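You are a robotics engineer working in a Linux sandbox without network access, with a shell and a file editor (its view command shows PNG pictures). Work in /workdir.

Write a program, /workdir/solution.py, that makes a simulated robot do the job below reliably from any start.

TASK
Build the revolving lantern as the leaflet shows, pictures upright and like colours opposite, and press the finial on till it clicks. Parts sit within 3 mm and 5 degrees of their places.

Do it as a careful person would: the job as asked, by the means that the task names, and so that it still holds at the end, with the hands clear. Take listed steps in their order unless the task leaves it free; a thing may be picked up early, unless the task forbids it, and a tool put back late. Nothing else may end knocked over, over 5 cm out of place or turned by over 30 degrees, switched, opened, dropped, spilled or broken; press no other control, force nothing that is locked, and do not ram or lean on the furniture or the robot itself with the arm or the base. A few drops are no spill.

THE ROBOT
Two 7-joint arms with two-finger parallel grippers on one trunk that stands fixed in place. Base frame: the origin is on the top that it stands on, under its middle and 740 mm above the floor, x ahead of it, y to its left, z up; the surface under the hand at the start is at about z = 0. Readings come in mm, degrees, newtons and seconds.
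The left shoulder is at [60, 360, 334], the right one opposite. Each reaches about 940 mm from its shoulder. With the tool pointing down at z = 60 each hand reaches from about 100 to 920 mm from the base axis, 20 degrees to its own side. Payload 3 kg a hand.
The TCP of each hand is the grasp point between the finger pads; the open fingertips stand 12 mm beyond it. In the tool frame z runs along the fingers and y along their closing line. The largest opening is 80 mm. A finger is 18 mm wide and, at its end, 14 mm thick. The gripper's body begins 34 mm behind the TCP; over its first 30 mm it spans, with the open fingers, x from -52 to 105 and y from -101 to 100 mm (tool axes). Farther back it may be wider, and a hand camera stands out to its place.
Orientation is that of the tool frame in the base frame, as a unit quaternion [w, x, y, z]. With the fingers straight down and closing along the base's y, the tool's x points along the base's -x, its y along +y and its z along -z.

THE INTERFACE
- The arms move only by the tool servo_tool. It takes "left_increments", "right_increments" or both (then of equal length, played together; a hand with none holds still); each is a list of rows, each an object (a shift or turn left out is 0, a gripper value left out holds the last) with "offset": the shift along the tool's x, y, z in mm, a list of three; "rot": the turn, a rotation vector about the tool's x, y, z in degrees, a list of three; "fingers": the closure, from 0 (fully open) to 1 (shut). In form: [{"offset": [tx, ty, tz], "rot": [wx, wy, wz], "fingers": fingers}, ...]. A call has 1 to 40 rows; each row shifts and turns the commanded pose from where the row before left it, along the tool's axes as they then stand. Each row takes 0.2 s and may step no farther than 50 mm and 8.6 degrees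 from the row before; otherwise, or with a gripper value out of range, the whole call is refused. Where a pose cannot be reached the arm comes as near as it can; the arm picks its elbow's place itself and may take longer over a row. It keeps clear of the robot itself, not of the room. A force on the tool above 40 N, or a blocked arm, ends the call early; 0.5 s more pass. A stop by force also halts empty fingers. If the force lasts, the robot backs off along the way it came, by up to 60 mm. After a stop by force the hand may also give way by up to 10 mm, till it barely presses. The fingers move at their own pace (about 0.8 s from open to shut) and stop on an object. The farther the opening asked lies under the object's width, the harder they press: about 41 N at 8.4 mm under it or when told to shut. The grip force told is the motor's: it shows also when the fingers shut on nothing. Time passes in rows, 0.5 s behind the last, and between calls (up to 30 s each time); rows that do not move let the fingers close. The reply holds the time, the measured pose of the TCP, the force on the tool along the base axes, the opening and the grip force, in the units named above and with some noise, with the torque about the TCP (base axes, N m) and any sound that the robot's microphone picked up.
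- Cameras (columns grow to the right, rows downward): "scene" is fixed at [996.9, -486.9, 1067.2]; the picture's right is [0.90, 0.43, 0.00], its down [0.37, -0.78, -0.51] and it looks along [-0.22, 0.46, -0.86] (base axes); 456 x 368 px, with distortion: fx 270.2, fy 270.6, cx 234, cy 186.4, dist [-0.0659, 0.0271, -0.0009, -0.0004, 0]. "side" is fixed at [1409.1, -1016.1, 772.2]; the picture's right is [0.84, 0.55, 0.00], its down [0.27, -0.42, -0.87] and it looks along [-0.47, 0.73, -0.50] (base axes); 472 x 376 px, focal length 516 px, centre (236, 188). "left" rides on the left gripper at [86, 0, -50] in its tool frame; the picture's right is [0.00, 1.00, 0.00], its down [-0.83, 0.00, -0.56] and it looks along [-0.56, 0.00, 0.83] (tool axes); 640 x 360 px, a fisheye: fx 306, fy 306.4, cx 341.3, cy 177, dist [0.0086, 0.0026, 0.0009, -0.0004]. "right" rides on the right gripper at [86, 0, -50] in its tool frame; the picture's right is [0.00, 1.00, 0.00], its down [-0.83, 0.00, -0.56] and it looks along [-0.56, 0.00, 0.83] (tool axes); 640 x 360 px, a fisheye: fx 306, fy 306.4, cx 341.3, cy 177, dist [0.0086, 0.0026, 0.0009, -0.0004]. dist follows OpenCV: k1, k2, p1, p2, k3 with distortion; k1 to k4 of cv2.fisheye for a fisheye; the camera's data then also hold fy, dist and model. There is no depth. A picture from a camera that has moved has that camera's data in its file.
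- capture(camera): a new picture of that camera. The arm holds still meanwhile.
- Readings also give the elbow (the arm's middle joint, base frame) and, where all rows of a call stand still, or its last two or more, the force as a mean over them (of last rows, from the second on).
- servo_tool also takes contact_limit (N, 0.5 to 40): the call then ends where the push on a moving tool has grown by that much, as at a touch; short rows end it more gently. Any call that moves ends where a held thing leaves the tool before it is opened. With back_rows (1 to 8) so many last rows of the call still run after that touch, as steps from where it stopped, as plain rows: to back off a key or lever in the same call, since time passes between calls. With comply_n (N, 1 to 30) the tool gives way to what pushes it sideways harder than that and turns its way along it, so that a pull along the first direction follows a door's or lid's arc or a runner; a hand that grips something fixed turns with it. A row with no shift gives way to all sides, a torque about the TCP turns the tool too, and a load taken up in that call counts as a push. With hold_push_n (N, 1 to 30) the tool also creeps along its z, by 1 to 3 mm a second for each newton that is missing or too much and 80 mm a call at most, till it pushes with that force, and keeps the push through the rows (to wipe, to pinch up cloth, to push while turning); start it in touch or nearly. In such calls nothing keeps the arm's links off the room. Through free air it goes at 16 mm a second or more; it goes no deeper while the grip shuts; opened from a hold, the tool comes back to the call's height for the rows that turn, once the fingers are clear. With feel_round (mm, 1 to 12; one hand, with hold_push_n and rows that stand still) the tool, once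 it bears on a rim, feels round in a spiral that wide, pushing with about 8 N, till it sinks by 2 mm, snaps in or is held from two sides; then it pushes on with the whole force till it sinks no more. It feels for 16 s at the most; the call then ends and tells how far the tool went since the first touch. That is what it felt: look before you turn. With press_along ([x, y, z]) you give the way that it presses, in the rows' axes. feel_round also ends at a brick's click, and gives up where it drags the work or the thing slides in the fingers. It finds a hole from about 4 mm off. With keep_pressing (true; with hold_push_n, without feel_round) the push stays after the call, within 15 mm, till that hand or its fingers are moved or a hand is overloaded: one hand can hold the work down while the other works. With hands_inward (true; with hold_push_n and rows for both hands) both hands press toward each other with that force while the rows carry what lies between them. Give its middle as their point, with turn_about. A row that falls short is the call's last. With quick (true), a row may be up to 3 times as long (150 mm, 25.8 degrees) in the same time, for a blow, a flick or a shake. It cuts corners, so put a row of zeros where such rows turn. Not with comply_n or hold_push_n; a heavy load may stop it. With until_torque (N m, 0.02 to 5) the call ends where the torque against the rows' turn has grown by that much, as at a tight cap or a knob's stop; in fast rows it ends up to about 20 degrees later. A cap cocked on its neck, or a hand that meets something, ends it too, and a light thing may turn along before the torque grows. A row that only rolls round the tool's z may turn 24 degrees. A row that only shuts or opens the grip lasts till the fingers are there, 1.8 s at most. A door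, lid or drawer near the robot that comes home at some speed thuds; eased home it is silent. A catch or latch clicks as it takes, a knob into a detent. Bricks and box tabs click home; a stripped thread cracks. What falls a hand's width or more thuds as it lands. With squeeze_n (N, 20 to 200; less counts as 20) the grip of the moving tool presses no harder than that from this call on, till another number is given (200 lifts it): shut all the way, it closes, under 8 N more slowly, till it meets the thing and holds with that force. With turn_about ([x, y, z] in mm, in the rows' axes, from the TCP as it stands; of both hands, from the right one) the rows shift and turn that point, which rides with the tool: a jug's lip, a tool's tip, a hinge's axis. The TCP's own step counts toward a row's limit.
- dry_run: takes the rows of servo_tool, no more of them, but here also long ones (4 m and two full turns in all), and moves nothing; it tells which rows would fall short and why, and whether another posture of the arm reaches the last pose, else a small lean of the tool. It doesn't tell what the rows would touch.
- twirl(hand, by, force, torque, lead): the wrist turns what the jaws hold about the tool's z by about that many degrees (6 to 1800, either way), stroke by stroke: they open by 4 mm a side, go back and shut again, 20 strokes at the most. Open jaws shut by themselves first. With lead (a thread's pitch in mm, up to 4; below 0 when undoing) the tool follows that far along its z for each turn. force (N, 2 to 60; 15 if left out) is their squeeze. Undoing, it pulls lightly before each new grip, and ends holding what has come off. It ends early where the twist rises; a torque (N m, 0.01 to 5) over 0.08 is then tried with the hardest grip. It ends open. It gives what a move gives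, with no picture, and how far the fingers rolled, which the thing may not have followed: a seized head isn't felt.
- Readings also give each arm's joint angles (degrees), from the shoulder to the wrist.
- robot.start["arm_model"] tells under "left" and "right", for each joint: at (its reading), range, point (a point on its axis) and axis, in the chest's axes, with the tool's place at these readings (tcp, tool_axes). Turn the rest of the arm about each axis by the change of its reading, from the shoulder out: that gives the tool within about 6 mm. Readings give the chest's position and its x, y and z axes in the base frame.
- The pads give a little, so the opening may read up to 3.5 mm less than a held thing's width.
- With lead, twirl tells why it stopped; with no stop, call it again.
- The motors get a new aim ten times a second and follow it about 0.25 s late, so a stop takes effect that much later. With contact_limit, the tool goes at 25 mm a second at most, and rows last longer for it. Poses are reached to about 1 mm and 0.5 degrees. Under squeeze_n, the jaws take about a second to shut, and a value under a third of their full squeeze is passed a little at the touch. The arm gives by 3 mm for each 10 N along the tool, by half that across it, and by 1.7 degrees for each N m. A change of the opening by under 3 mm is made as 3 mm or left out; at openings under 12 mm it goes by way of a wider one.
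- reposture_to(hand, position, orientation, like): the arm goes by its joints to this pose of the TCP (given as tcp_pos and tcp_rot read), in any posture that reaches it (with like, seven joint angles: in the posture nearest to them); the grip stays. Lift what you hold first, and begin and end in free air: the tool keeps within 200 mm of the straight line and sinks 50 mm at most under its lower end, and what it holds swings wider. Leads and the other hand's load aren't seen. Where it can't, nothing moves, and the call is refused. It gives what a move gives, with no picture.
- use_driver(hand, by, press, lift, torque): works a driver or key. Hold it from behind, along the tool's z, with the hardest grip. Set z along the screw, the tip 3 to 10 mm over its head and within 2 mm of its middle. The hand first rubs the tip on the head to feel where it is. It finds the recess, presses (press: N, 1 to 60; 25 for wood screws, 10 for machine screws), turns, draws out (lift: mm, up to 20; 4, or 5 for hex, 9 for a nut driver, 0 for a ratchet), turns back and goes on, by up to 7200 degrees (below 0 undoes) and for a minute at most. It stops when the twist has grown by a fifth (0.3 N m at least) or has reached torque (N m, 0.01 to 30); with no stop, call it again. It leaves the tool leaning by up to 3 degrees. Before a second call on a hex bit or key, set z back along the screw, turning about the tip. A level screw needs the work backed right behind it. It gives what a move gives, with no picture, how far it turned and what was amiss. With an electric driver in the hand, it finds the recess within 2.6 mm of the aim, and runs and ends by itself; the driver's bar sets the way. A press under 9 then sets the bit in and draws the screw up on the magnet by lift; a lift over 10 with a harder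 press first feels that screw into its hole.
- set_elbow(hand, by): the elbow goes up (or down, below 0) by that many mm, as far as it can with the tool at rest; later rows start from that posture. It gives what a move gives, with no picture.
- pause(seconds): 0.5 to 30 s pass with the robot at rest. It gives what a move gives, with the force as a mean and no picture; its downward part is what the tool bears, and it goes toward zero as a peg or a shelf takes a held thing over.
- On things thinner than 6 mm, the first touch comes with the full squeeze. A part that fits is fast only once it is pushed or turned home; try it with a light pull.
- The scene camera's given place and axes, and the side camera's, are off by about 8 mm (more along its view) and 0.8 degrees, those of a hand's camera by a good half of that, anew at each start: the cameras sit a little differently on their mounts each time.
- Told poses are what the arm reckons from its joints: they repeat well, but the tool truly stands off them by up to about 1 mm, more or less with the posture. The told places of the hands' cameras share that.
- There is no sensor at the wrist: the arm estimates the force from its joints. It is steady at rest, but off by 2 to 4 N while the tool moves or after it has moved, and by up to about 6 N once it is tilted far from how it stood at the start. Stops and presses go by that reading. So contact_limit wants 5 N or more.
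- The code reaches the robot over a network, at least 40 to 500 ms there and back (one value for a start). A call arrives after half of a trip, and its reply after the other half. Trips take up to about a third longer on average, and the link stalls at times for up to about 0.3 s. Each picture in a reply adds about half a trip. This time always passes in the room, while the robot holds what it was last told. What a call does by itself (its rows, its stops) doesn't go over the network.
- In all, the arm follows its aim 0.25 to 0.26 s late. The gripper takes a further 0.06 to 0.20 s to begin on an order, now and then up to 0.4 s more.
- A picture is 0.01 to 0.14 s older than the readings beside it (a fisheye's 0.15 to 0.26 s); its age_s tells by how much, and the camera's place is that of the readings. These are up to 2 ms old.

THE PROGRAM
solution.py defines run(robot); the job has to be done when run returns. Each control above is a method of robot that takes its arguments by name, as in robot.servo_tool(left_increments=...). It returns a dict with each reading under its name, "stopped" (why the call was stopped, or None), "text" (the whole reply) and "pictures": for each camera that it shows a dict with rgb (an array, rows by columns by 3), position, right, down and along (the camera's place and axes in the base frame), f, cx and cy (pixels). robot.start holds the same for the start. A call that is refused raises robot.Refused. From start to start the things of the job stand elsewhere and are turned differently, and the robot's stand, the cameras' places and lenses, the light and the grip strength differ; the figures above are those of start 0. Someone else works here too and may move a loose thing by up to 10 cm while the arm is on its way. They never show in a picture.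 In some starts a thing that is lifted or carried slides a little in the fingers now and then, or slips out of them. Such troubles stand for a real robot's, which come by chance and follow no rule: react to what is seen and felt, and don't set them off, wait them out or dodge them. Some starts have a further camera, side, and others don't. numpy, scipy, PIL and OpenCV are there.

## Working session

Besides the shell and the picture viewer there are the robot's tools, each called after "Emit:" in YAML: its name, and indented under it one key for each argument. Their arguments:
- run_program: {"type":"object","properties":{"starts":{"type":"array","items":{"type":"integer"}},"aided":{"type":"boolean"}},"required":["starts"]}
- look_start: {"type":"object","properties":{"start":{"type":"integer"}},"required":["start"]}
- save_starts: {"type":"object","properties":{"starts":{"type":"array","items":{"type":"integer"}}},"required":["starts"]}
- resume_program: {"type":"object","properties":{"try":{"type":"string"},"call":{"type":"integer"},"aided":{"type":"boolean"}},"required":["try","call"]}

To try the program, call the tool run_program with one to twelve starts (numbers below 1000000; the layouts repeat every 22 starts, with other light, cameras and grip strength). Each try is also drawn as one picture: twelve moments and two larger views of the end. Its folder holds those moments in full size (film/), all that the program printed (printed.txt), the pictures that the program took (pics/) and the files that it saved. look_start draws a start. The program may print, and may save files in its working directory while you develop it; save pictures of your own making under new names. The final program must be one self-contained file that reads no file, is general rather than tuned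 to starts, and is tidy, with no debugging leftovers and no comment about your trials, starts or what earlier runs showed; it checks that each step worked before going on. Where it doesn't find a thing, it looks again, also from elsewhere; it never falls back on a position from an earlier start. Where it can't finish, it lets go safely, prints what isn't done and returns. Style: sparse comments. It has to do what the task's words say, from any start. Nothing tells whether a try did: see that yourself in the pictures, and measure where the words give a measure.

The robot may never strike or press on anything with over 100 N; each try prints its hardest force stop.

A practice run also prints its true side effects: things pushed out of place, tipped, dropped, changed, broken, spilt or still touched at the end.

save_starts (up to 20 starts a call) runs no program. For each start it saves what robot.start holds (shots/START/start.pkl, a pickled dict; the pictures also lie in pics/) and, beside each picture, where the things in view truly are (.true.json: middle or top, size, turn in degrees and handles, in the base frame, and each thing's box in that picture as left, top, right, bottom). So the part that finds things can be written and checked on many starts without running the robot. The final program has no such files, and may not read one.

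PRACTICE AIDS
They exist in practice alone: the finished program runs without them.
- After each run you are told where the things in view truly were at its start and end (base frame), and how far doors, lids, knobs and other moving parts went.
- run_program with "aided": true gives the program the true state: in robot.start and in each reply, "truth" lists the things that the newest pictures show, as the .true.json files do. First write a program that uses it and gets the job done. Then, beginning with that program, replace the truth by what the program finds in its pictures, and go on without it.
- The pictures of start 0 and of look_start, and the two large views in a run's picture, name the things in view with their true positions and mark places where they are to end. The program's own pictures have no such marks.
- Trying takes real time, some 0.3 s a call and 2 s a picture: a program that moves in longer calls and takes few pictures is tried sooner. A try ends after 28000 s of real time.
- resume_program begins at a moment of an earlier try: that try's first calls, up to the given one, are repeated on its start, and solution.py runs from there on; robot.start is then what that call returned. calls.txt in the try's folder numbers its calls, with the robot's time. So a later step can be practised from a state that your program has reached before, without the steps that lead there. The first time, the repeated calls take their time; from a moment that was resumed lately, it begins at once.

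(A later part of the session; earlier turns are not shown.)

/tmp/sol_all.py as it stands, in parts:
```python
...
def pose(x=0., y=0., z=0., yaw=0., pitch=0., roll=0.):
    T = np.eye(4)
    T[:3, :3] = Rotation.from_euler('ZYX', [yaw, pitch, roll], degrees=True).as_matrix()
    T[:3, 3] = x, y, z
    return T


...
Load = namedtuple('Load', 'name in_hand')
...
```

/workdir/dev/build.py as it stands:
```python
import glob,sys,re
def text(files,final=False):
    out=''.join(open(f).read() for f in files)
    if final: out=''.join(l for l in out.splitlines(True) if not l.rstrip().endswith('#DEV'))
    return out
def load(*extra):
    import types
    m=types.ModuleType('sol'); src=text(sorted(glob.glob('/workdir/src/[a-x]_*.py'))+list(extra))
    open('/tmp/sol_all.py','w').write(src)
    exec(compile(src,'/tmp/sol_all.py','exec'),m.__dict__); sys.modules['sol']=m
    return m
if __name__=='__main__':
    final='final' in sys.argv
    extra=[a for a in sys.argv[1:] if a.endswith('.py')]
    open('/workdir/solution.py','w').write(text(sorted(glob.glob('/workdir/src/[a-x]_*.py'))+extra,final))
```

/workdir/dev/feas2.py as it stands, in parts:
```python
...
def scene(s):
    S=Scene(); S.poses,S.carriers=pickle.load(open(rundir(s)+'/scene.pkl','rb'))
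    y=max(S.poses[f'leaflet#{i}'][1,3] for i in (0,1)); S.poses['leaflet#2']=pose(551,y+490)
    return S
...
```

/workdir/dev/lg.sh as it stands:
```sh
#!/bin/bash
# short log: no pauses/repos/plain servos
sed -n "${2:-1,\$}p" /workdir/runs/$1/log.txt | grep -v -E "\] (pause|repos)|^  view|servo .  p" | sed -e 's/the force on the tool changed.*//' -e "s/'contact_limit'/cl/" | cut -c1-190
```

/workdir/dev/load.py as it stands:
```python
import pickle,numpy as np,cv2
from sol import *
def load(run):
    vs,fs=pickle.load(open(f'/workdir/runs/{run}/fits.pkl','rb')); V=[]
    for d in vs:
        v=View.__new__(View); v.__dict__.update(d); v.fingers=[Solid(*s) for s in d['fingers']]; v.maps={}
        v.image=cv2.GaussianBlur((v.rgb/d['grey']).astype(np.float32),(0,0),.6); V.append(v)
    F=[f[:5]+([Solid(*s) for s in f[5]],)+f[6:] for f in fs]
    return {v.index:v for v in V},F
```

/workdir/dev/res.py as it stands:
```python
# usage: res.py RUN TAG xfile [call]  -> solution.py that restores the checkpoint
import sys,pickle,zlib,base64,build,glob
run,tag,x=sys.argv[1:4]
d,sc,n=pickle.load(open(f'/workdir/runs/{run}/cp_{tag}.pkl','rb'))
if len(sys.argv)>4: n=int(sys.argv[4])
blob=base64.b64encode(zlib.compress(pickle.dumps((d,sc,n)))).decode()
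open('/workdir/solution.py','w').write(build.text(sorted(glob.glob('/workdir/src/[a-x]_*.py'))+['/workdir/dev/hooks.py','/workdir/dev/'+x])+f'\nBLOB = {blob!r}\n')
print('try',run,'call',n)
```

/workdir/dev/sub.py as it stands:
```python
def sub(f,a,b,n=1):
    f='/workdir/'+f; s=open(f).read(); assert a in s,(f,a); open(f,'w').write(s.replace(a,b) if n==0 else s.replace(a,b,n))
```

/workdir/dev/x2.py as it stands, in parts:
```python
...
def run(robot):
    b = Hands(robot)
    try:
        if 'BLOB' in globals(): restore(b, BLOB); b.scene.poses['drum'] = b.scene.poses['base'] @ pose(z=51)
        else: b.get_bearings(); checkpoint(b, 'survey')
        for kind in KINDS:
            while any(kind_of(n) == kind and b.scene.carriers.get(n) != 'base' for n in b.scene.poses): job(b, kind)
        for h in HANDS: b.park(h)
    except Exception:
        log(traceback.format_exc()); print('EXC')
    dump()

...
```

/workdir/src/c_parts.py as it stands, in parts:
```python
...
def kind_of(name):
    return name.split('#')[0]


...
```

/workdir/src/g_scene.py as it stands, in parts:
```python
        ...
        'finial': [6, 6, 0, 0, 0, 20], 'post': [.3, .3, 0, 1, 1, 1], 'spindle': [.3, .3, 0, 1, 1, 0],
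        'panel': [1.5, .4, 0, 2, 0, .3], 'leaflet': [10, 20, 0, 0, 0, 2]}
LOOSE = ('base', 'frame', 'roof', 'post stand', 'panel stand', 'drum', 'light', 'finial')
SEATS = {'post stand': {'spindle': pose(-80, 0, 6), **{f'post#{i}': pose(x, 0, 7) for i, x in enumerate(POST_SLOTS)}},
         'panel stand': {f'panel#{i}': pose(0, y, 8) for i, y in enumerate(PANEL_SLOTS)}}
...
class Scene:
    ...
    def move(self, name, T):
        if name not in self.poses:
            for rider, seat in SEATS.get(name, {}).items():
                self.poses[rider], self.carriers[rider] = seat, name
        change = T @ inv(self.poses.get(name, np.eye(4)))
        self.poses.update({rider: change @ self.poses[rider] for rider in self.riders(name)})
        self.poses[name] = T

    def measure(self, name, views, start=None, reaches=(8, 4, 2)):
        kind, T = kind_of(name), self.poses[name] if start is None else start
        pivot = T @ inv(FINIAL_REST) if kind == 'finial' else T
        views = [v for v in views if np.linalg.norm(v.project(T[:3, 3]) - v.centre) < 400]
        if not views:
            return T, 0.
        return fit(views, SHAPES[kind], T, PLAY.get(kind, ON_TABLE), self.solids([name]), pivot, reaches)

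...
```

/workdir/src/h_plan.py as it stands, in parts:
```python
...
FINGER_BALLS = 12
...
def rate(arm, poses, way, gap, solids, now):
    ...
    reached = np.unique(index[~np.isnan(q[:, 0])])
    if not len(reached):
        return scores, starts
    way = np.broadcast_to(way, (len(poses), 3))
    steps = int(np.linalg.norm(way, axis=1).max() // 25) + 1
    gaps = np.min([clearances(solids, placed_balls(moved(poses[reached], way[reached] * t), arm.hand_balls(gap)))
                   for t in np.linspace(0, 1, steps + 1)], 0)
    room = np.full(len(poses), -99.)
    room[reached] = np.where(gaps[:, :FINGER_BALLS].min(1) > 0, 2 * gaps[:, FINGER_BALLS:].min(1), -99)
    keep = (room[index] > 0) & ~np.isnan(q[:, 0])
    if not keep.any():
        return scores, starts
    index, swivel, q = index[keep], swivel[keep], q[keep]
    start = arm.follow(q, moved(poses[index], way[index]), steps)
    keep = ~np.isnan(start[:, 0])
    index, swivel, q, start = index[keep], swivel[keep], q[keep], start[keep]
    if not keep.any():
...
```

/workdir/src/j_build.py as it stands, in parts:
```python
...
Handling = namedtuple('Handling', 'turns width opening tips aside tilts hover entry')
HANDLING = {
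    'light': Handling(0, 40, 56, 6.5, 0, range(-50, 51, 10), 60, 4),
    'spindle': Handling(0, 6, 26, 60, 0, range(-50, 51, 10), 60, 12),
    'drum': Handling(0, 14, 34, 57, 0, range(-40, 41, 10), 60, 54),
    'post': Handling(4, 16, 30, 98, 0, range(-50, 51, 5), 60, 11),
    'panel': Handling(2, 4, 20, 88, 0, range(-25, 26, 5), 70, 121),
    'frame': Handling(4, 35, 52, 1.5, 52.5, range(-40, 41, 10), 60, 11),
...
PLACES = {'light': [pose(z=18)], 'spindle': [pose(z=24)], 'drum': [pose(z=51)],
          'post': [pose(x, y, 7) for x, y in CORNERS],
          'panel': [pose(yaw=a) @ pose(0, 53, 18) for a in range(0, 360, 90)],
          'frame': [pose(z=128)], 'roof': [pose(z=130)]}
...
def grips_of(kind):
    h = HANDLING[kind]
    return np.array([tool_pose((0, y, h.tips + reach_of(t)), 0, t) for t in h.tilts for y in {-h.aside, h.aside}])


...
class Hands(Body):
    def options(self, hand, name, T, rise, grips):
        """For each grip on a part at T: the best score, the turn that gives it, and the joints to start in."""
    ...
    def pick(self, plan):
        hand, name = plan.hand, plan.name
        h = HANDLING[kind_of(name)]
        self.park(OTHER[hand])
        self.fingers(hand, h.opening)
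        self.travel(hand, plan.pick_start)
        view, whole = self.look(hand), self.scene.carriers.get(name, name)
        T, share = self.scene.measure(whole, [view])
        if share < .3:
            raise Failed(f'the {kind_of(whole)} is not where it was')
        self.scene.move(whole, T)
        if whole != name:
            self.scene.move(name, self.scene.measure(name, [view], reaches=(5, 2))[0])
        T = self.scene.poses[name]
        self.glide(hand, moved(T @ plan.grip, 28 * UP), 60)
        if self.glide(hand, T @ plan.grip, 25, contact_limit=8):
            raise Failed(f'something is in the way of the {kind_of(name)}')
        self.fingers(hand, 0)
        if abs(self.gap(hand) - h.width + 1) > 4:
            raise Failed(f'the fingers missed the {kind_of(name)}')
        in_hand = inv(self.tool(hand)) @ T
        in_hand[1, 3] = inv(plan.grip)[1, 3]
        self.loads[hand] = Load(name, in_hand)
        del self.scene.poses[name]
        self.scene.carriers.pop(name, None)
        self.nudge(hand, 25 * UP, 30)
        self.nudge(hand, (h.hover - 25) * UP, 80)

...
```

```bash
cd /workdir; dev/lg.sh 014_start5
```

```text
PLANS [('panel#2', 'left', np.float64(0.86)), ('panel#3', 'left', np.float64(0.57)), ('panel#2', 'left', np.float64(0.75)), ('panel#3', 'left', np.float64(0.55))] 0.6
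JOB panel#3 left 0.5518679128538276 grip [   0.      0.    102.68 -175.73   -0.     38.96] tilt 24.99999999999997 seat [53. -0. 18.]
  fit 0 panel stand v[0] share 0.93 d[ 1.09  0.22 -0.    0.   -0.    0.02] at [791.81 373.42  -0.  ] yaw 79.8 lean 0.0
  fit 1 panel v[0] share 0.83 d[-0.57 -0.    0.    0.54 -0.    0.09] at [738.53 383.37   8.  ] yaw 79.8 lean 0.8
  [232 387.5] servo l {cl: 8} p[740.1 382.8 110.1] F[-0.9  0.9 -0.2] M[-0.2  -0.03 -0.02] g20.0  
== held_panel3 call 235 t 392.4
  fit 2 panel v[1] share 0.76 d[ 0.06  0.76  0.36  0.32 -0.11 -0.24] at [768.61 -52.79 167.94] yaw 99.2 lean 0.4
  fit 3 panel v[1] share 0.77 d[-2.07  0.77  1.68  0.28 -0.03 -0.3 ] at [769.01 -55.1  167.64] yaw 99.3 lean 0.3
  fit 4 lantern v[1] share 0.88 d[-0.31 -0.26  0.08  0.01  0.03  0.1 ] at [715.99 -61.39  -1.  ] yaw 9.4 lean 0.1
  fit 5 panel v[2] share 0.72 d[ 0.09  0.45  0.35  0.23 -0.01 -0.24] at [768.5  -53.19 145.04] yaw 99.6 lean 0.1
  fit 6 panel v[2] share 0.70 d[-1.6   0.41  1.44  0.23  0.03 -0.23] at [768.79 -55.09 144.76] yaw 99.6 lean 0.1
  fit 7 lantern v[2] share 0.96 d[-0.1   0.18  0.11  0.01  0.07 -0.15] at [715.85 -61.22  -0.89] yaw 9.3 lean 0.2
  [244 411.6] servo l {cl: 6} p[768.  -53.5 125.5] F[-2.1  1.3 -0.7] M[-0.1  -0.08  0.1 ] g4.0  
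  [245 413.3] servo l {cl: 6} p[768.8 -53.9 120.5] F[-2.1  0.8  1.3] M[ 0.03 -0.04  0.1 ] g4.0 stopped in row 4 (left hand): 
   SHORT panel#3 0.8796453205854675 [ 0.22 -1.19]
  fit 8 panel v[3] share 0.00 d[-0.  0.  0. -0. -0. -0.] at [768.79 -53.69  18.19] yaw 99.5 lean 0.2
  fit 9 panel v[3] share 0.00 d[-0.  0.  0. -0. -0. -0.] at [768.79 -53.69  18.19] yaw 99.5 lean 0.2
  fit 10 lantern v[3] share 0.80 d[ 0.25 -0.14  0.34  0.14 -0.1   0.02] at [716.12 -61.33  -0.55] yaw 9.3 lean 0.1
  fit 11 panel v[4] share 0.95 d[-0.    0.01 -0.   -0.41  0.    0.21] at [768.44 -52.8   17.39] yaw 99.5 lean 0.4
== panel3 call 250 t 420.0
PLANS [('panel#2', 'left', np.float64(0.89)), ('panel#1', 'right', np.float64(0.0)), ('panel#2', 'left', np.float64(0.74))] 0.4
JOB panel#2 left 0.7389787947840701 grip [   0.      0.    102.35 -177.27   -0.     31.26] tilt 20.0 seat [ -0. -53.  18.]
  fit 12 panel stand v[5] share 0.97 d[ 0.89 -3.46 -0.    0.    0.    0.52] at [795.37 373.68  -0.  ] yaw 80.3 lean 0.0
  fit 13 panel v[5] share 0.07 d[-0.02  0.01  0.   -1.11 -0.    0.01] at [777.24 377.65   8.  ] yaw 80.2 lean 0.4
  [257 429.9] servo l {cl: 8} p[777.3 376.6 109.5] F[-1.6  1.1  0. ] M[-0.23 -0.16  0.01] g20.0  
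== held_panel2 call 260 t 434.5
  fit 14 panel v[6] share 0.75 d[-0.52 -0.56 -0.09  0.03  0.2   0.05] at [ 723.58 -114.27  168.87] yaw -170.9 lean 0.4
  fit 15 panel v[6] share 0.75 d[-2.5  -0.57  0.85  0.04  0.3   0.04] at [ 725.58 -113.98  168.67] yaw -170.9 lean 0.5
  fit 16 lantern v[6] share 0.92 d[-0.43 -0.62 -0.16  0.01 -0.01  0.11] at [715.8  -62.01  -0.71] yaw 9.4 lean 0.2
  fit 17 panel v[7] share 0.67 d[-0.41 -0.02  0.02  0.02  0.33  0.14] at [ 724.55 -113.52  145.23] yaw -170.4 lean 0.4
  fit 18 panel v[7] share 0.68 d[-2.83 -0.01  1.21 -0.    0.45  0.11] at [ 726.98 -113.08  144.96] yaw -170.4 lean 0.5
  fit 19 lantern v[7] share 0.88 d[-0.01  0.44 -0.17  0.02 -0.03 -0.18] at [715.72 -61.57  -0.88] yaw 9.2 lean 0.2
  [269 456.2] servo l {cl: 6} p[ 725.6 -113.9  124.2] F[-0.5  1.2  0.1] M[-0.19  0.03  0.12] g4.0  
  [270 457.9] servo l {cl: 6} p[ 726.1 -114.   119.8] F[-0.4  1.   0.9] M[-0.13  0.08  0.1 ] g4.0 stopped in row 3 (left hand): 
   SHORT panel#2 1.2531669467397109 [1.17 0.52]
  fit 20 panel v[8] share 0.00 d[-0.  0.  0. -0.  0.  0.] at [ 725.25 -113.06   18.1 ] yaw -170.9 lean 0.4
  fit 21 panel v[8] share 0.00 d[-0.  0.  0. -0.  0.  0.] at [ 725.25 -113.06   18.1 ] yaw -170.9 lean 0.4
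  fit 22 lantern v[8] share 0.64 d[ 1.24  0.17  0.14 -0.22  0.12  0.77] at [716.92 -61.21  -0.73] yaw 10.0 lean 0.2
  fit 23 panel v[9] share 0.98 d[-0.   -0.01  0.    0.29 -0.   -0.6 ] at [ 726.16 -113.37   17.32] yaw -170.6 lean 0.4
== panel2 call 275 t 464.2
PLANS [('panel#0', 'right', np.float64(0.0)), ('panel#1', 'right', np.float64(0.0))] 0.2
Traceback (most recent call last):
  File "solution.py", line 1174, in run
    while any(kind_of(n) == kind and b.scene.carriers.get(n) != 'base' for n in b.scene.poses): job(b, kind)
                                                                                                ~~~^^^^^^^^^
  File "solution.py", line 1163, in job
    p = min(best, key=lambda p: p.score)
ValueError: min() iterable argument is empty
```

```bash
cd /workdir; sed -n '/JOB panel#3/,/fit 2 /p' runs/014_start5/log.txt | cut -c1-150; cd dev; cat > cp.py <<'E'
import build,sys,pickle
if 'sol' not in sys.modules: build.load('/workdir/dev/hooks.py')
from sol import *
import sol
class R: pass
def body(run,tag,cls=None):
    r=R(); r.start=pickle.load(open('/workdir/shots/5/start.pkl','rb')); b=(cls or getattr(sol,'Builder',Hands))(r)
    d,sc,n=pickle.load(open(f'/workdir/runs/{run}/cp_{tag}.pkl','rb')); b.__dict__.update(d); b.scene.__dict__.update(sc)
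    b.loads={h:l and Load(*l) for h,l in d['loads'].items()}
    return b
E
python - <<'E'
from cp import *
b=body('014_start5','panel2'); g=grips_of('panel')
print(list(HANDLING['panel'].tilts))
for n in ('panel#0','panel#1'): print(n,b.options('left',n,b.scene.poses[n],70,g)[0])
for s in PLACES['panel'][:2]: print(s[:2,3],b.options('left','panel#0',b.scene.poses['base']@s,151,g)[0])
E
```

```text
JOB panel#3 left 0.5518679128538276 grip [   0.      0.    102.68 -175.73   -0.     38.96] tilt 24.99999999999997 seat [53. -0. 18.]
  [227 379.2] servo l  p[ 671.2 -117.5  164. ] F[-0.7 -0.1 -0.5] M[ 0.01 -0.01 -0.02] g20.0  
  [228 381.9] repos l  p[739.  382.8 181.1] F[-2.4  0.7 -0.4] M[-0.08 -0.24  0.08] g20.0  
  [229 383.3] pause l  p[739.1 383.4 181. ] F[-2.6  0.7 -0.6] M[-0.09 -0.31  0.11] g20.0  
  view 0 left
  fit 0 panel stand v[0] share 0.93 d[ 1.09  0.22 -0.    0.   -0.    0.02] at [791.81 373.42  -0.  ] yaw 79.8 lean 0.0
  fit 1 panel v[0] share 0.83 d[-0.57 -0.    0.    0.54 -0.    0.09] at [738.53 383.37   8.  ] yaw 79.8 lean 0.8
  [231 385.5] servo l  p[740.2 382.7 138.6] F[-1.6  1.4  0.4] M[-0.26 -0.07  0.06] g20.0  
  [232 387.5] servo l {'contact_limit': 8} p[740.1 382.8 110.1] F[-0.9  0.9 -0.2] M[-0.2  -0.03 -0.02] g20.0  
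  [233 389.0] servo l  p[740.1 382.9 110.3] F[-1.2  1.1 -0.1] M[-0.22 -0.06  0.  ] g4.0  
  [234 390.8] servo l  p[739.6 382.6 135.4] F[-2.4  1.8 -1.9] M[-0.33 -0.14  0.03] g4.0  
  [235 392.4] servo l  p[739.6 383.3 179.7] F[-2.   0.2 -0.9] M[-0.06 -0.12 -0.1 ] g4.0  
== held_panel3 call 235 t 392.4
  [236 394.1] repos l  p[740.4 286.6 240.5] F[-2.5  1.9 -1.4] M[-0.18 -0.04  0.01] g4.0  
  [237 396.1] repos l  p[769.  -53.3 270.6] F[-2.3  0.3 -1.8] M[-0.13 -0.06  0.12] g4.0  
  [238 397.4] pause l  p[768.6 -52.3 270.6] F[-2.7  0.1 -1.8] M[-0.12 -0.11  0.14] g4.0  
  view 1 left
  fit 2 panel v[1] share 0.76 d[ 0.06  0.76  0.36  0.32 -0.11 -0.24] at [768.61 -52.79 167.94] yaw 99.2 lean 0.4
[-25, -20, -15, -10, -5, 0, 5, 10, 15, 20, 25]
panel#0 [-99. -99. -99. -99. -99. -99. -99. -99. -99. -99. -99.]
panel#1 [-99. -99. -99. -99. -99. -99. -99. -99. -99. -99. -99.]
[ 0. 53.] [  0.86   0.89   0.91   0.92   0.92   0.92   0.92   0.89   0.81   0.56 -99.  ]
[-53.   0.] [  0.91   0.92   0.92   0.92   0.92   0.92   0.92   0.78   0.64   0.47 -99.  ]
```

```bash
cd /workdir/dev; python fv.py 014_start5 x2 1 13 5 17 11 x1.25 v7 v8
```

```text
(no output)
```

View /workdir/view/v.png

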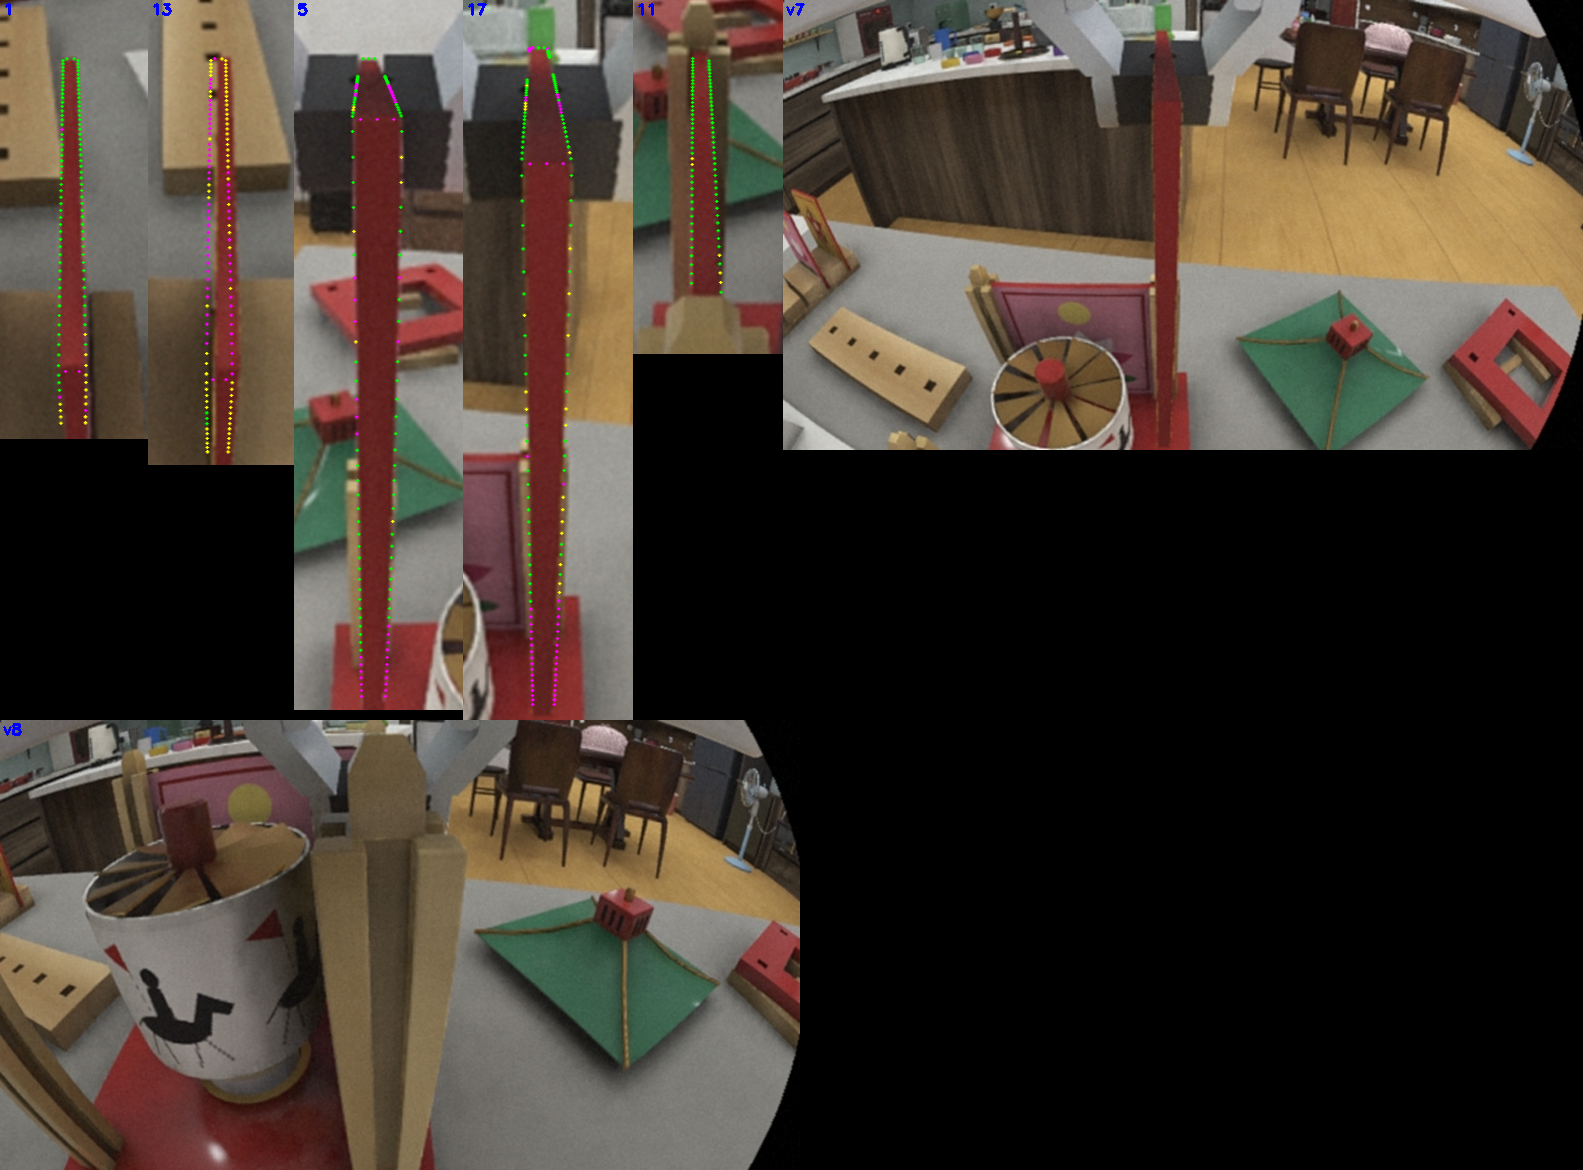

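```bash
cd /workdir/dev; python - <<'E'
from sub import sub
sub('src/j_build.py',"Handling(2, 4, 20, 88","Handling(2, 4, 16, 88")
sub('src/j_build.py',"""            self.scene.move(name, self.scene.measure(name, [view], reaches=(5, 2))[0])""","""            seat = T @ SEATS[whole][name]
            leans = (-2, 0, 2) if kind_of(name) == 'panel' else (0,)
            fits = [self.scene.measure(name, [view], seat @ pose(roll=lean), (7, 4, 2)) for lean in leans]
            self.scene.move(name, max(fits, key=lambda f: f[1])[0])""")
sub('src/g_scene.py',"'panel': [1.5, .4, 0, 2, 0, .3]","'panel': [1.5, .8, 0, 2, 0, .7]")
sub('src/h_plan.py',"gaps[:, :FINGER_BALLS].min(1) > 0","gaps[:, :FINGER_BALLS].min(1) > -1")
sub('dev/x2.py',"; b.scene.poses['drum'] = b.scene.poses['base'] @ pose(z=51)","")
E
cd ..; python dev/res.py 014_start5 panel2 x2.py
```

```text
try 014_start5 call 275
```

Emit:
resume_program:
  try: "014_start5"
  call: 275

```text
start 5: the program ran to its end; ended at 652 s after 117 calls; force stops 0; side effects: none; picture: runs/015_start5/film.png
truly, at the start (base frame, mm): lantern base middle [715.0, -62.0, 11.0], turned 99.0 degrees; lantern light middle [836.0, 76.0, 9.0], turned -2.0 degrees; spindle middle [734.0, 82.0, 47.0], turned 84.0 degrees; paper drum middle [853.0, 189.0, 36.0], turned 49.0 degrees; grooved post middle [738.0, 122.0, 73.0], turned 84.0 degrees; grooved post middle [742.0, 162.0, 73.0], turned 84.0 degrees; grooved post middle [746.0, 202.0, 73.0], turned 84.0 degrees; grooved post middle [750.0, 242.0, 73.0], turned 84.0 degrees; yellow lantern panel middle [846.0, 363.0, 63.0], turned 80.0 degrees; pink lantern panel middle [813.0, 369.0, 63.0], turned 80.0 degrees; yellow lantern panel middle [776.0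, 376.0, 63.0], turned 80.0 degrees; pink lantern panel middle [738.0, 382.0, 63.0], turned 80.0 degrees; top frame middle [800.0, -457.0, 18.0], turned 33.0 degrees; lantern roof middle [821.0, -245.0, 31.0], turned 123.0 degrees; finial middle [854.0, -28.0, 9.0], turned -72.0 degrees; lantern leaflet middle [545.0, -424.0, 133.0], turned 89.0 degrees
truly, at the end (base frame, mm): lantern base middle [716.0, -62.0, 11.0], turned 99.0 degrees; lantern light middle [716.0, -61.0, 27.0], turned -41.0 degrees; spindle middle [716.0, -61.0, 65.0], turned 54.0 degrees; paper drum middle [716.0, -61.0, 87.0], turned 61.0 degrees; grooved post middle [777.0, -106.0, 73.0], turned 99.0 degrees; grooved post middle [672.0, -123.0, 73.0], turned -171.0 degrees; grooved post middle [655.0, -18.0, 73.0], turned 99.0 degrees; grooved post middle [761.0, -1.0, 73.0], turned 99.0 degrees; yellow lantern panel middle [709.0, -9.0, 73.0], turned -171.0 degrees; pink lantern panel middle [664.0, -70.0, 73.0], turned -81.0 degrees; yellow lantern panel middle [774.0, 376.0, 62.0], turned 79.0 degrees; pink lantern panel middle [769.0, -54.0, 73.0], turned 99.0 degrees; top frame middle [717.0, -62.0, 134.0], turned 9.0 degrees; lantern roof middle [716.0, -61.0, 163.0], turned 99.0 degrees; finial middle [854.0, -28.0, 9.0], turned -72.0 degrees; lantern leaflet middle [545.0, -424.0, 133.0], turned 89.0 degrees
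```

```bash
cd /workdir; dev/lg.sh 015_start5
```

```text
PLANS [('panel#0', 'left', np.float64(0.88)), ('panel#1', 'left', np.float64(0.86))] 0.3
JOB panel#1 left 0.8638476559937225 grip [   0.    0.  100.   -0. -180.   -0.] tilt 0.0 seat [-53.   0.  18.]
  fit 0 panel stand v[0] share 0.65 d[-1.51 -0.66 -0.   -0.    0.   -0.61] at [795.77 372.08  -0.  ] yaw 79.7 lean 0.0
  fit 1 panel v[0] share 0.96 d[ 0.26 -0.52 -0.    2.15  0.   -0.18] at [814.04 369.02   8.02] yaw 79.5 lean 0.2
  fit 2 panel v[0] share 0.96 d[ 0.28 -0.5  -0.    0.16  0.   -0.18] at [814.02 369.05   8.  ] yaw 79.5 lean 0.2
  fit 3 panel v[0] share 0.96 d[ 0.28 -0.49 -0.   -1.83  0.   -0.18] at [814.01 369.05   7.98] yaw 79.5 lean 0.2
  [281 473.2] servo l {cl: 8} p[814.7 370.4 108.7] F[-2.   0.6 -0.2] M[-0.08 -0.24 -0.08] g16.1  
== held_panel1 call 284 t 477.7
  fit 4 panel v[1] share 0.59 d[-0.09  0.66  0.09  0.13 -0.06  0.03] at [664.93 -69.59 167.81] yaw -80.0 lean 0.2
  fit 5 panel v[1] share 0.32 d[ 5.87  0.5  -1.31  0.2  -0.53 -0.26] at [663.78 -64.58 169.22] yaw -79.7 lean 0.7
  fit 6 lantern v[1] share 0.82 d[-1.06  0.08 -0.09  0.01 -0.1  -0.55] at [715.86 -61.31  -0.82] yaw 9.4 lean 0.1
  fit 7 panel v[2] share 0.56 d[-0.14  0.53  0.06  0.15 -0.07  0.18] at [663.77 -70.58 145.84] yaw -80.5 lean 0.2
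  fit 8 panel v[2] share 0.32 d[ 3.86  0.53 -0.35  0.01 -1.48 -0.04] at [663.77 -69.03 146.27] yaw -80.2 lean 1.6
  fit 9 lantern v[2] share 0.87 d[ 0.06 -0.02  0.04 -0.   -0.08 -0.03] at [715.93 -61.32  -0.78] yaw 9.4 lean 0.1
  [293 498.4] servo l {cl: 6} p[663.8 -70.1 121.4] F[-0.9  0.3 -0.3] M[-0.02 -0.1  -0.09] g4.0  
  [294 499.9] servo l {cl: 6} p[664.2 -70.6 118.5] F[-0.8  0.5  0.4] M[-0.08 -0.06 -0.03] g4.0 stopped in row 3 (left hand): 
   SHORT panel#1 0.7416429286206778 [0.56 0.11]
  fit 10 panel v[3] share 0.88 d[ 0.    0.45  0.02  0.01 -0.02  0.02] at [664.02 -69.45  17.98] yaw -80.4 lean 0.3
  fit 11 panel v[3] share 0.88 d[ 0.06  0.47 -0.23  0.01  0.24  0.03] at [663.95 -68.95  18.24] yaw -80.4 lean 0.3
  fit 12 lantern v[3] share 0.68 d[-0.21  0.2   0.38 -0.1   0.05 -0.21] at [715.69 -61.16  -0.4 ] yaw 9.2 lean 0.2
  fit 13 panel v[4] share 0.98 d[ 0.    0.01  0.   -0.08  0.    0.25] at [663.37 -69.6   17.63] yaw -80.5 lean 0.2
== panel1 call 299 t 506.4
PLANS [('panel#0', 'left', np.float64(0.81))] 0.2
JOB panel#0 left 0.8095147715527495 grip [  0.     0.   100.74 179.83   0.     7.85] tilt 4.999999999999915 seat [ 0. 53. 18.]
  fit 14 panel stand v[5] share 0.65 d[ 0.1   0.07 -0.    0.    0.   -0.05] at [795.72 372.19  -0.  ] yaw 79.6 lean 0.0
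  fit 15 panel v[5] share 0.27 d[-0.1  -2.39  0.    0.51  0.   -1.53] at [851.17 361.95   8.08] yaw 78.1 lean 1.5
  fit 16 panel v[5] share 0.96 d[ 0.72 -2.52 -0.    0.62 -0.   -0.11] at [851.45 362.74   8.  ] yaw 79.5 lean 0.6
  fit 17 panel v[5] share 0.95 d[ 0.85 -2.42 -0.   -1.33 -0.   -0.11] at [851.37 362.88   7.92] yaw 79.5 lean 0.7
  [306 517.5] servo l {cl: 8} p[852.8 363.2 108.6] F[0.7 0.5 1.2] M[-0.03  0.04 -0.03] g16.1  
== held_panel0 call 309 t 522.1
  fit 18 panel v[6] share 0.45 d[-0.05  0.59  0.07  0.12 -0.09  0.04] at [708.01  -8.03 168.42] yaw -170.6 lean 0.3
  fit 19 panel v[6] share 0.41 d[ 0.41  0.56  1.17  0.14 -2.13  0.04] at [711.02  -7.6  167.47] yaw -170.6 lean 2.3
  fit 20 lantern v[6] share 0.90 d[-0.13 -0.12 -0.52  0.02  0.06 -0.1 ] at [715.58 -61.31  -0.91] yaw 9.1 lean 0.2
  fit 21 panel v[7] share 0.49 d[ 0.57  0.39  0.15  0.12  0.96 -0.09] at [704.82  -9.12 144.71] yaw -171.0 lean 1.4
  fit 22 panel v[7] share 0.42 d[-0.39  0.35  1.12  0.1  -2.1  -0.01] at [711.    -8.18 143.7 ] yaw -171.1 lean 1.7
  fit 23 lantern v[7] share 0.90 d[ 0.37 -0.14 -0.09 -0.    0.05  0.04] at [715.97 -61.38  -1.  ] yaw 9.1 lean 0.2
  [317 542.0] servo l {cl: 6} p[707.9  -9.9 126.4] F[-1.3  0.3  1.6] M[ 0.1  -0.05 -0.05] g4.0  
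  [318 543.6] servo l {cl: 6} p[708.1 -10.  122.5] F[-0.2  0.4  1.5] M[0.12 0.01 0.04] g4.0 stopped in row 4 (left hand): 
   SHORT panel#0 4.608480177649199 [ 0.37 -1.18]
  fit 24 panel v[8] share 0.88 d[-0.01  0.53  0.04  0.02  0.03 -0.12] at [709.97  -9.72  21.56] yaw -171.0 lean 0.7
  fit 25 panel v[8] share 0.89 d[-0.04  0.54  0.62  0.02  3.19 -0.05] at [704.46 -10.56  21.03] yaw -171.1 lean 2.4
  fit 26 lantern v[8] share 0.36 d[ 0.2  -0.24 -0.19  0.17 -0.16 -0.42] at [716.2  -61.59  -1.19] yaw 8.7 lean 0.0
  [322 548.7] servo l {cl: 6} p[707.2  -9.1 119. ] F[-0.2 -0.2  1. ] M[ 0.17  0.02 -0.14] g4.0 stopped in row 5 (left hand): 
   SHORT panel#0 1.2023336683233623 [-0.32  0.48]
  fit 27 panel v[9] share 0.74 d[-0.    0.42  0.02  0.01  0.02  0.06] at [708.02  -9.33  18.07] yaw -171.6 lean 0.2
  fit 28 panel v[9] share 0.88 d[ 0.03  0.48 -0.13 -0.    2.82  0.14] at [703.12 -10.    18.3 ] yaw -171.7 lean 2.7
  fit 29 lantern v[9] share 0.75 d[ 0.71  0.24 -0.31 -0.17  0.19  0.4 ] at [716.87 -61.24  -1.5 ] yaw 9.1 lean 0.2
  fit 30 panel v[10] share 0.96 d[ 0.    0.02  0.   -0.25  0.   -0.12] at [708.5   -8.88  16.37] yaw -171.0 lean 0.2
== panel0 call 327 t 555.1
PLANS [('frame', 'right', np.float64(0.88))] 0.2
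JOB frame right 0.8840043885442908 grip [ -52.5     0.     13.5   127.28 -127.28    0.  ] tilt 0.0 seat [  0.   0. 128.]
  fit 31 frame v[11] share 0.74 d[-0.38  2.18 -0.24 -0.03 -0.63 -0.05] at [ 798.46 -455.88   11.79] yaw 33.1 lean 0.5
  [335 569.6] servo r {cl: 8} p[ 754.4 -484.4   25.3] F[-0.5  0.6  0.3] M[-0.06  0.1   0.15] g51.9  
== held_frame call 338 t 574.8
  fit 32 frame v[12] share 0.61 d[ 0.94 -0.18  0.06  0.41 -0.24  0.  ] at [717.37 -62.8  167.56] yaw 9.0 lean 0.5
  fit 33 frame v[12] share 0.60 d[-2.13 -0.35 -0.21  0.23 -0.27  0.05] at [717.02 -59.78 167.65] yaw 9.0 lean 0.4
  fit 34 lantern v[12] share 0.79 d[-0.9   0.27  0.67  0.08 -0.19  0.  ] at [715.93 -61.12  -0.82] yaw 9.1 lean 0.1
  fit 35 frame v[13] share 0.58 d[ 0.91 -0.1   0.58  0.38 -0.21  0.  ] at [716.29 -60.98 144.64] yaw 9.0 lean 0.1
  fit 36 frame v[13] share 0.63 d[-2.26 -0.15  0.7   0.39 -0.21  0.08] at [715.86 -57.9  144.54] yaw 8.9 lean 0.1
  fit 37 lantern v[13] share 0.76 d[ 0.1   0.01  0.09  0.09 -0.12 -0.02] at [716.03 -61.09  -0.73] yaw 9.1 lean 0.1
  [347 589.5] servo r {cl: 6} p[663.4 -68.5 141.2] F[-1.1 -0.2 -0.1] M[ 0.02 -0.06  0.06] g33.2 stopped in row 7 (right hand): 
   SHORT frame -0.12103004215558144 [-0.22  0.09]
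  fit 38 frame v[14] share 0.59 d[ 0.85 -0.07  0.38  0.41 -0.21  0.04] at [715.79 -60.92 128.27] yaw 9.2 lean 0.7
  fit 39 frame v[14] share 0.62 d[-2.24 -0.15  0.35  0.35 -0.32  0.13] at [715.37 -57.92 128.24] yaw 9.1 lean 0.6
  fit 40 lantern v[14] share 0.83 d[ 0.09  0.68  0.67  0.23 -0.05  0.09] at [716.01 -60.41  -0.06] yaw 9.2 lean 0.3
  fit 41 frame v[15] share 0.71 d[ 0.46  1.21 -0.56 -0.49 -0.34  0.03] at [715.96 -59.78 127.39] yaw 9.2 lean 0.6
== frame call 352 t 596.2
PLANS [('roof', 'right', np.float64(0.92))] 0.2
JOB roof right 0.9157224850962032 grip [   0.      0.     49.    127.28 -127.28    0.  ] tilt 0.0 seat [  0.   0. 130.]
  fit 42 roof v[16] share 0.83 d[-0.32  0.36  0.   -0.   -0.   -0.03] at [ 820.67 -244.61    0.  ] yaw 33.2 lean 0.0
  [360 607.1] servo r {cl: 8} p[ 820.6 -244.6   49. ] F[ 0.5  1.2 -0.6] M[-0.05  0.08  0.01] g46.2  
== held_roof call 363 t 611.9
  fit 43 roof v[17] share 0.78 d[-0.13  0.16 -0.81 -0.02  0.02 -0.06] at [715.25 -61.1  170.6 ] yaw 9.5 lean 0.3
  fit 44 roof v[17] share 0.79 d[-0.05  0.16 -0.89 -0.02 -0.04 -0.06] at [715.25 -61.13 170.69] yaw 9.5 lean 0.3
  fit 45 lantern v[17] share 0.59 d[-0.    0.64  0.26 -0.04  0.1   0.13] at [715.9  -59.78   0.21] yaw 9.3 lean 0.2
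  fit 46 roof v[18] share 0.77 d[-0.51  0.02 -0.92  0.01  0.02 -0.04] at [715.54 -59.93 147.52] yaw 9.0 lean 0.5
  fit 47 roof v[18] share 0.77 d[-0.46  0.02 -0.99  0.   -0.01 -0.04] at [715.54 -59.95 147.59] yaw 9.0 lean 0.5
  fit 48 lantern v[18] share 0.58 d[ 0.08  0.1   0.04 -0.06  0.07 -0.08] at [715.97 -59.67   0.25] yaw 9.2 lean 0.2
  [372 624.8] servo r {cl: 6} p[716.2 -60.5 180.5] F[ 0.  -0.1  0.1] M[0.07 0.06 0.09] g26.0 stopped in row 7 (right hand): 
   SHORT roof 2.670947383718044 [ 0.29 -0.06]
  fit 49 roof v[19] share 0.81 d[-0.49  0.15 -1.13  0.12  0.14 -0.03] at [716.2  -60.19 133.13] yaw 9.4 lean 0.0
  fit 50 roof v[19] share 0.81 d[-0.42  0.16 -1.2   0.12  0.09 -0.03] at [716.2  -60.22 133.2 ] yaw 9.4 lean 0.0
  fit 51 lantern v[19] share 0.72 d[ 0.17  0.17 -0.3  -0.39 -0.    0.05] at [716.11 -59.48  -0.05] yaw 9.3 lean 0.2
  [376 629.8] servo r {cl: 6} p[716.3 -59.3 180.6] F[0.  0.8 0.6] M[-0.26  0.07  0.08] g26.0 stopped in row 4 (right hand): 
   SHORT roof 3.2820042381072767 [ 0.33 -0.28]
  fit 52 roof v[20] share 0.80 d[-0.32  0.02 -1.09  0.05  0.08 -0.01] at [716.46 -59.26 133.19] yaw 9.5 lean 0.0
  fit 53 roof v[20] share 0.80 d[-0.25  0.02 -1.17  0.05  0.04 -0.01] at [716.47 -59.29 133.27] yaw 9.5 lean 0.0
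  fit 54 lantern v[20] share 0.64 d[ 0.4   0.67  0.16 -0.03  0.04  0.21] at [716.39 -58.75   0.11] yaw 9.5 lean 0.3
  [380 634.8] servo r {cl: 6} p[716.5 -57.3 181.1] F[-1.4 -0.4  0.7] M[ 0.19 -0.07 -0.03] g26.0 stopped in row 4 (right hand): 
   SHORT roof 3.583396377257799 [0.3  0.72]
  fit 55 roof v[21] share 0.79 d[-0.36  0.16 -0.92  0.09  0.05 -0.01] at [716.57 -57.48 133.52] yaw 9.5 lean 0.3
  fit 56 roof v[21] share 0.79 d[-0.31  0.17 -0.97  0.1   0.02 -0.01] at [716.57 -57.51 133.57] yaw 9.5 lean 0.3
  fit 57 lantern v[21] share 0.66 d[-0.14  1.98  0.25  0.15 -0.07  0.  ] at [715.93 -56.82   0.35] yaw 9.5 lean 0.1
  [384 640.0] servo r {cl: 6} p[716.3 -57.9 180.8] F[-0.6 -0.5  0.5] M[-0.15  0.02 -0.03] g26.0 stopped in row 4 (right hand): 
   SHORT roof 2.870054097341921 [ 0.54 -1.29]
  fit 58 roof v[22] share 0.78 d[-0.24  0.1  -0.91  0.08  0.07 -0.08] at [716.22 -56.93 133.41] yaw 9.5 lean 0.1
  fit 59 roof v[22] share 0.79 d[-0.19  0.1  -0.97  0.08  0.04 -0.07] at [716.23 -56.96 133.47] yaw 9.5 lean 0.1
  fit 60 lantern v[22] share 0.63 d[ 0.21  0.8   0.25  0.09 -0.01 -0.02] at [716.01 -56.     0.6 ] yaw 9.5 lean 0.1
  fit 61 roof v[23] share 0.69 d[-0.19 -4.26  0.    0.   -0.   -0.61] at [716.4 -60.2 130.6] yaw 8.9 lean 0.1
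== roof call 390 t 647.7
```

View /workdir/runs/015_start5/film.png

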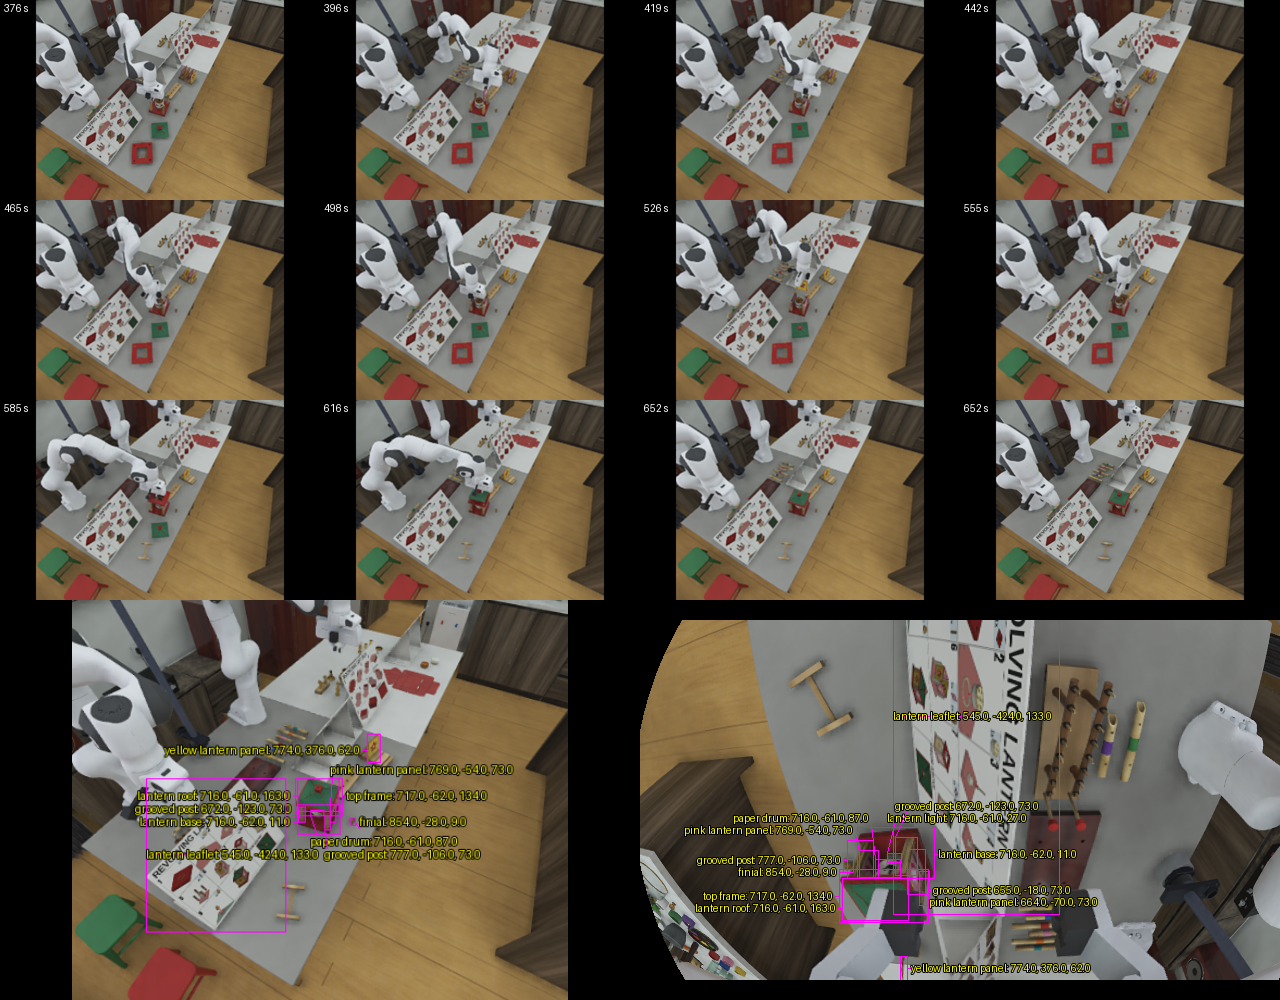

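```bash
cd /workdir/dev; python fv.py 015_start5 x1.6 31 35 36 37 46 48 61
```

```text
(no output)
```

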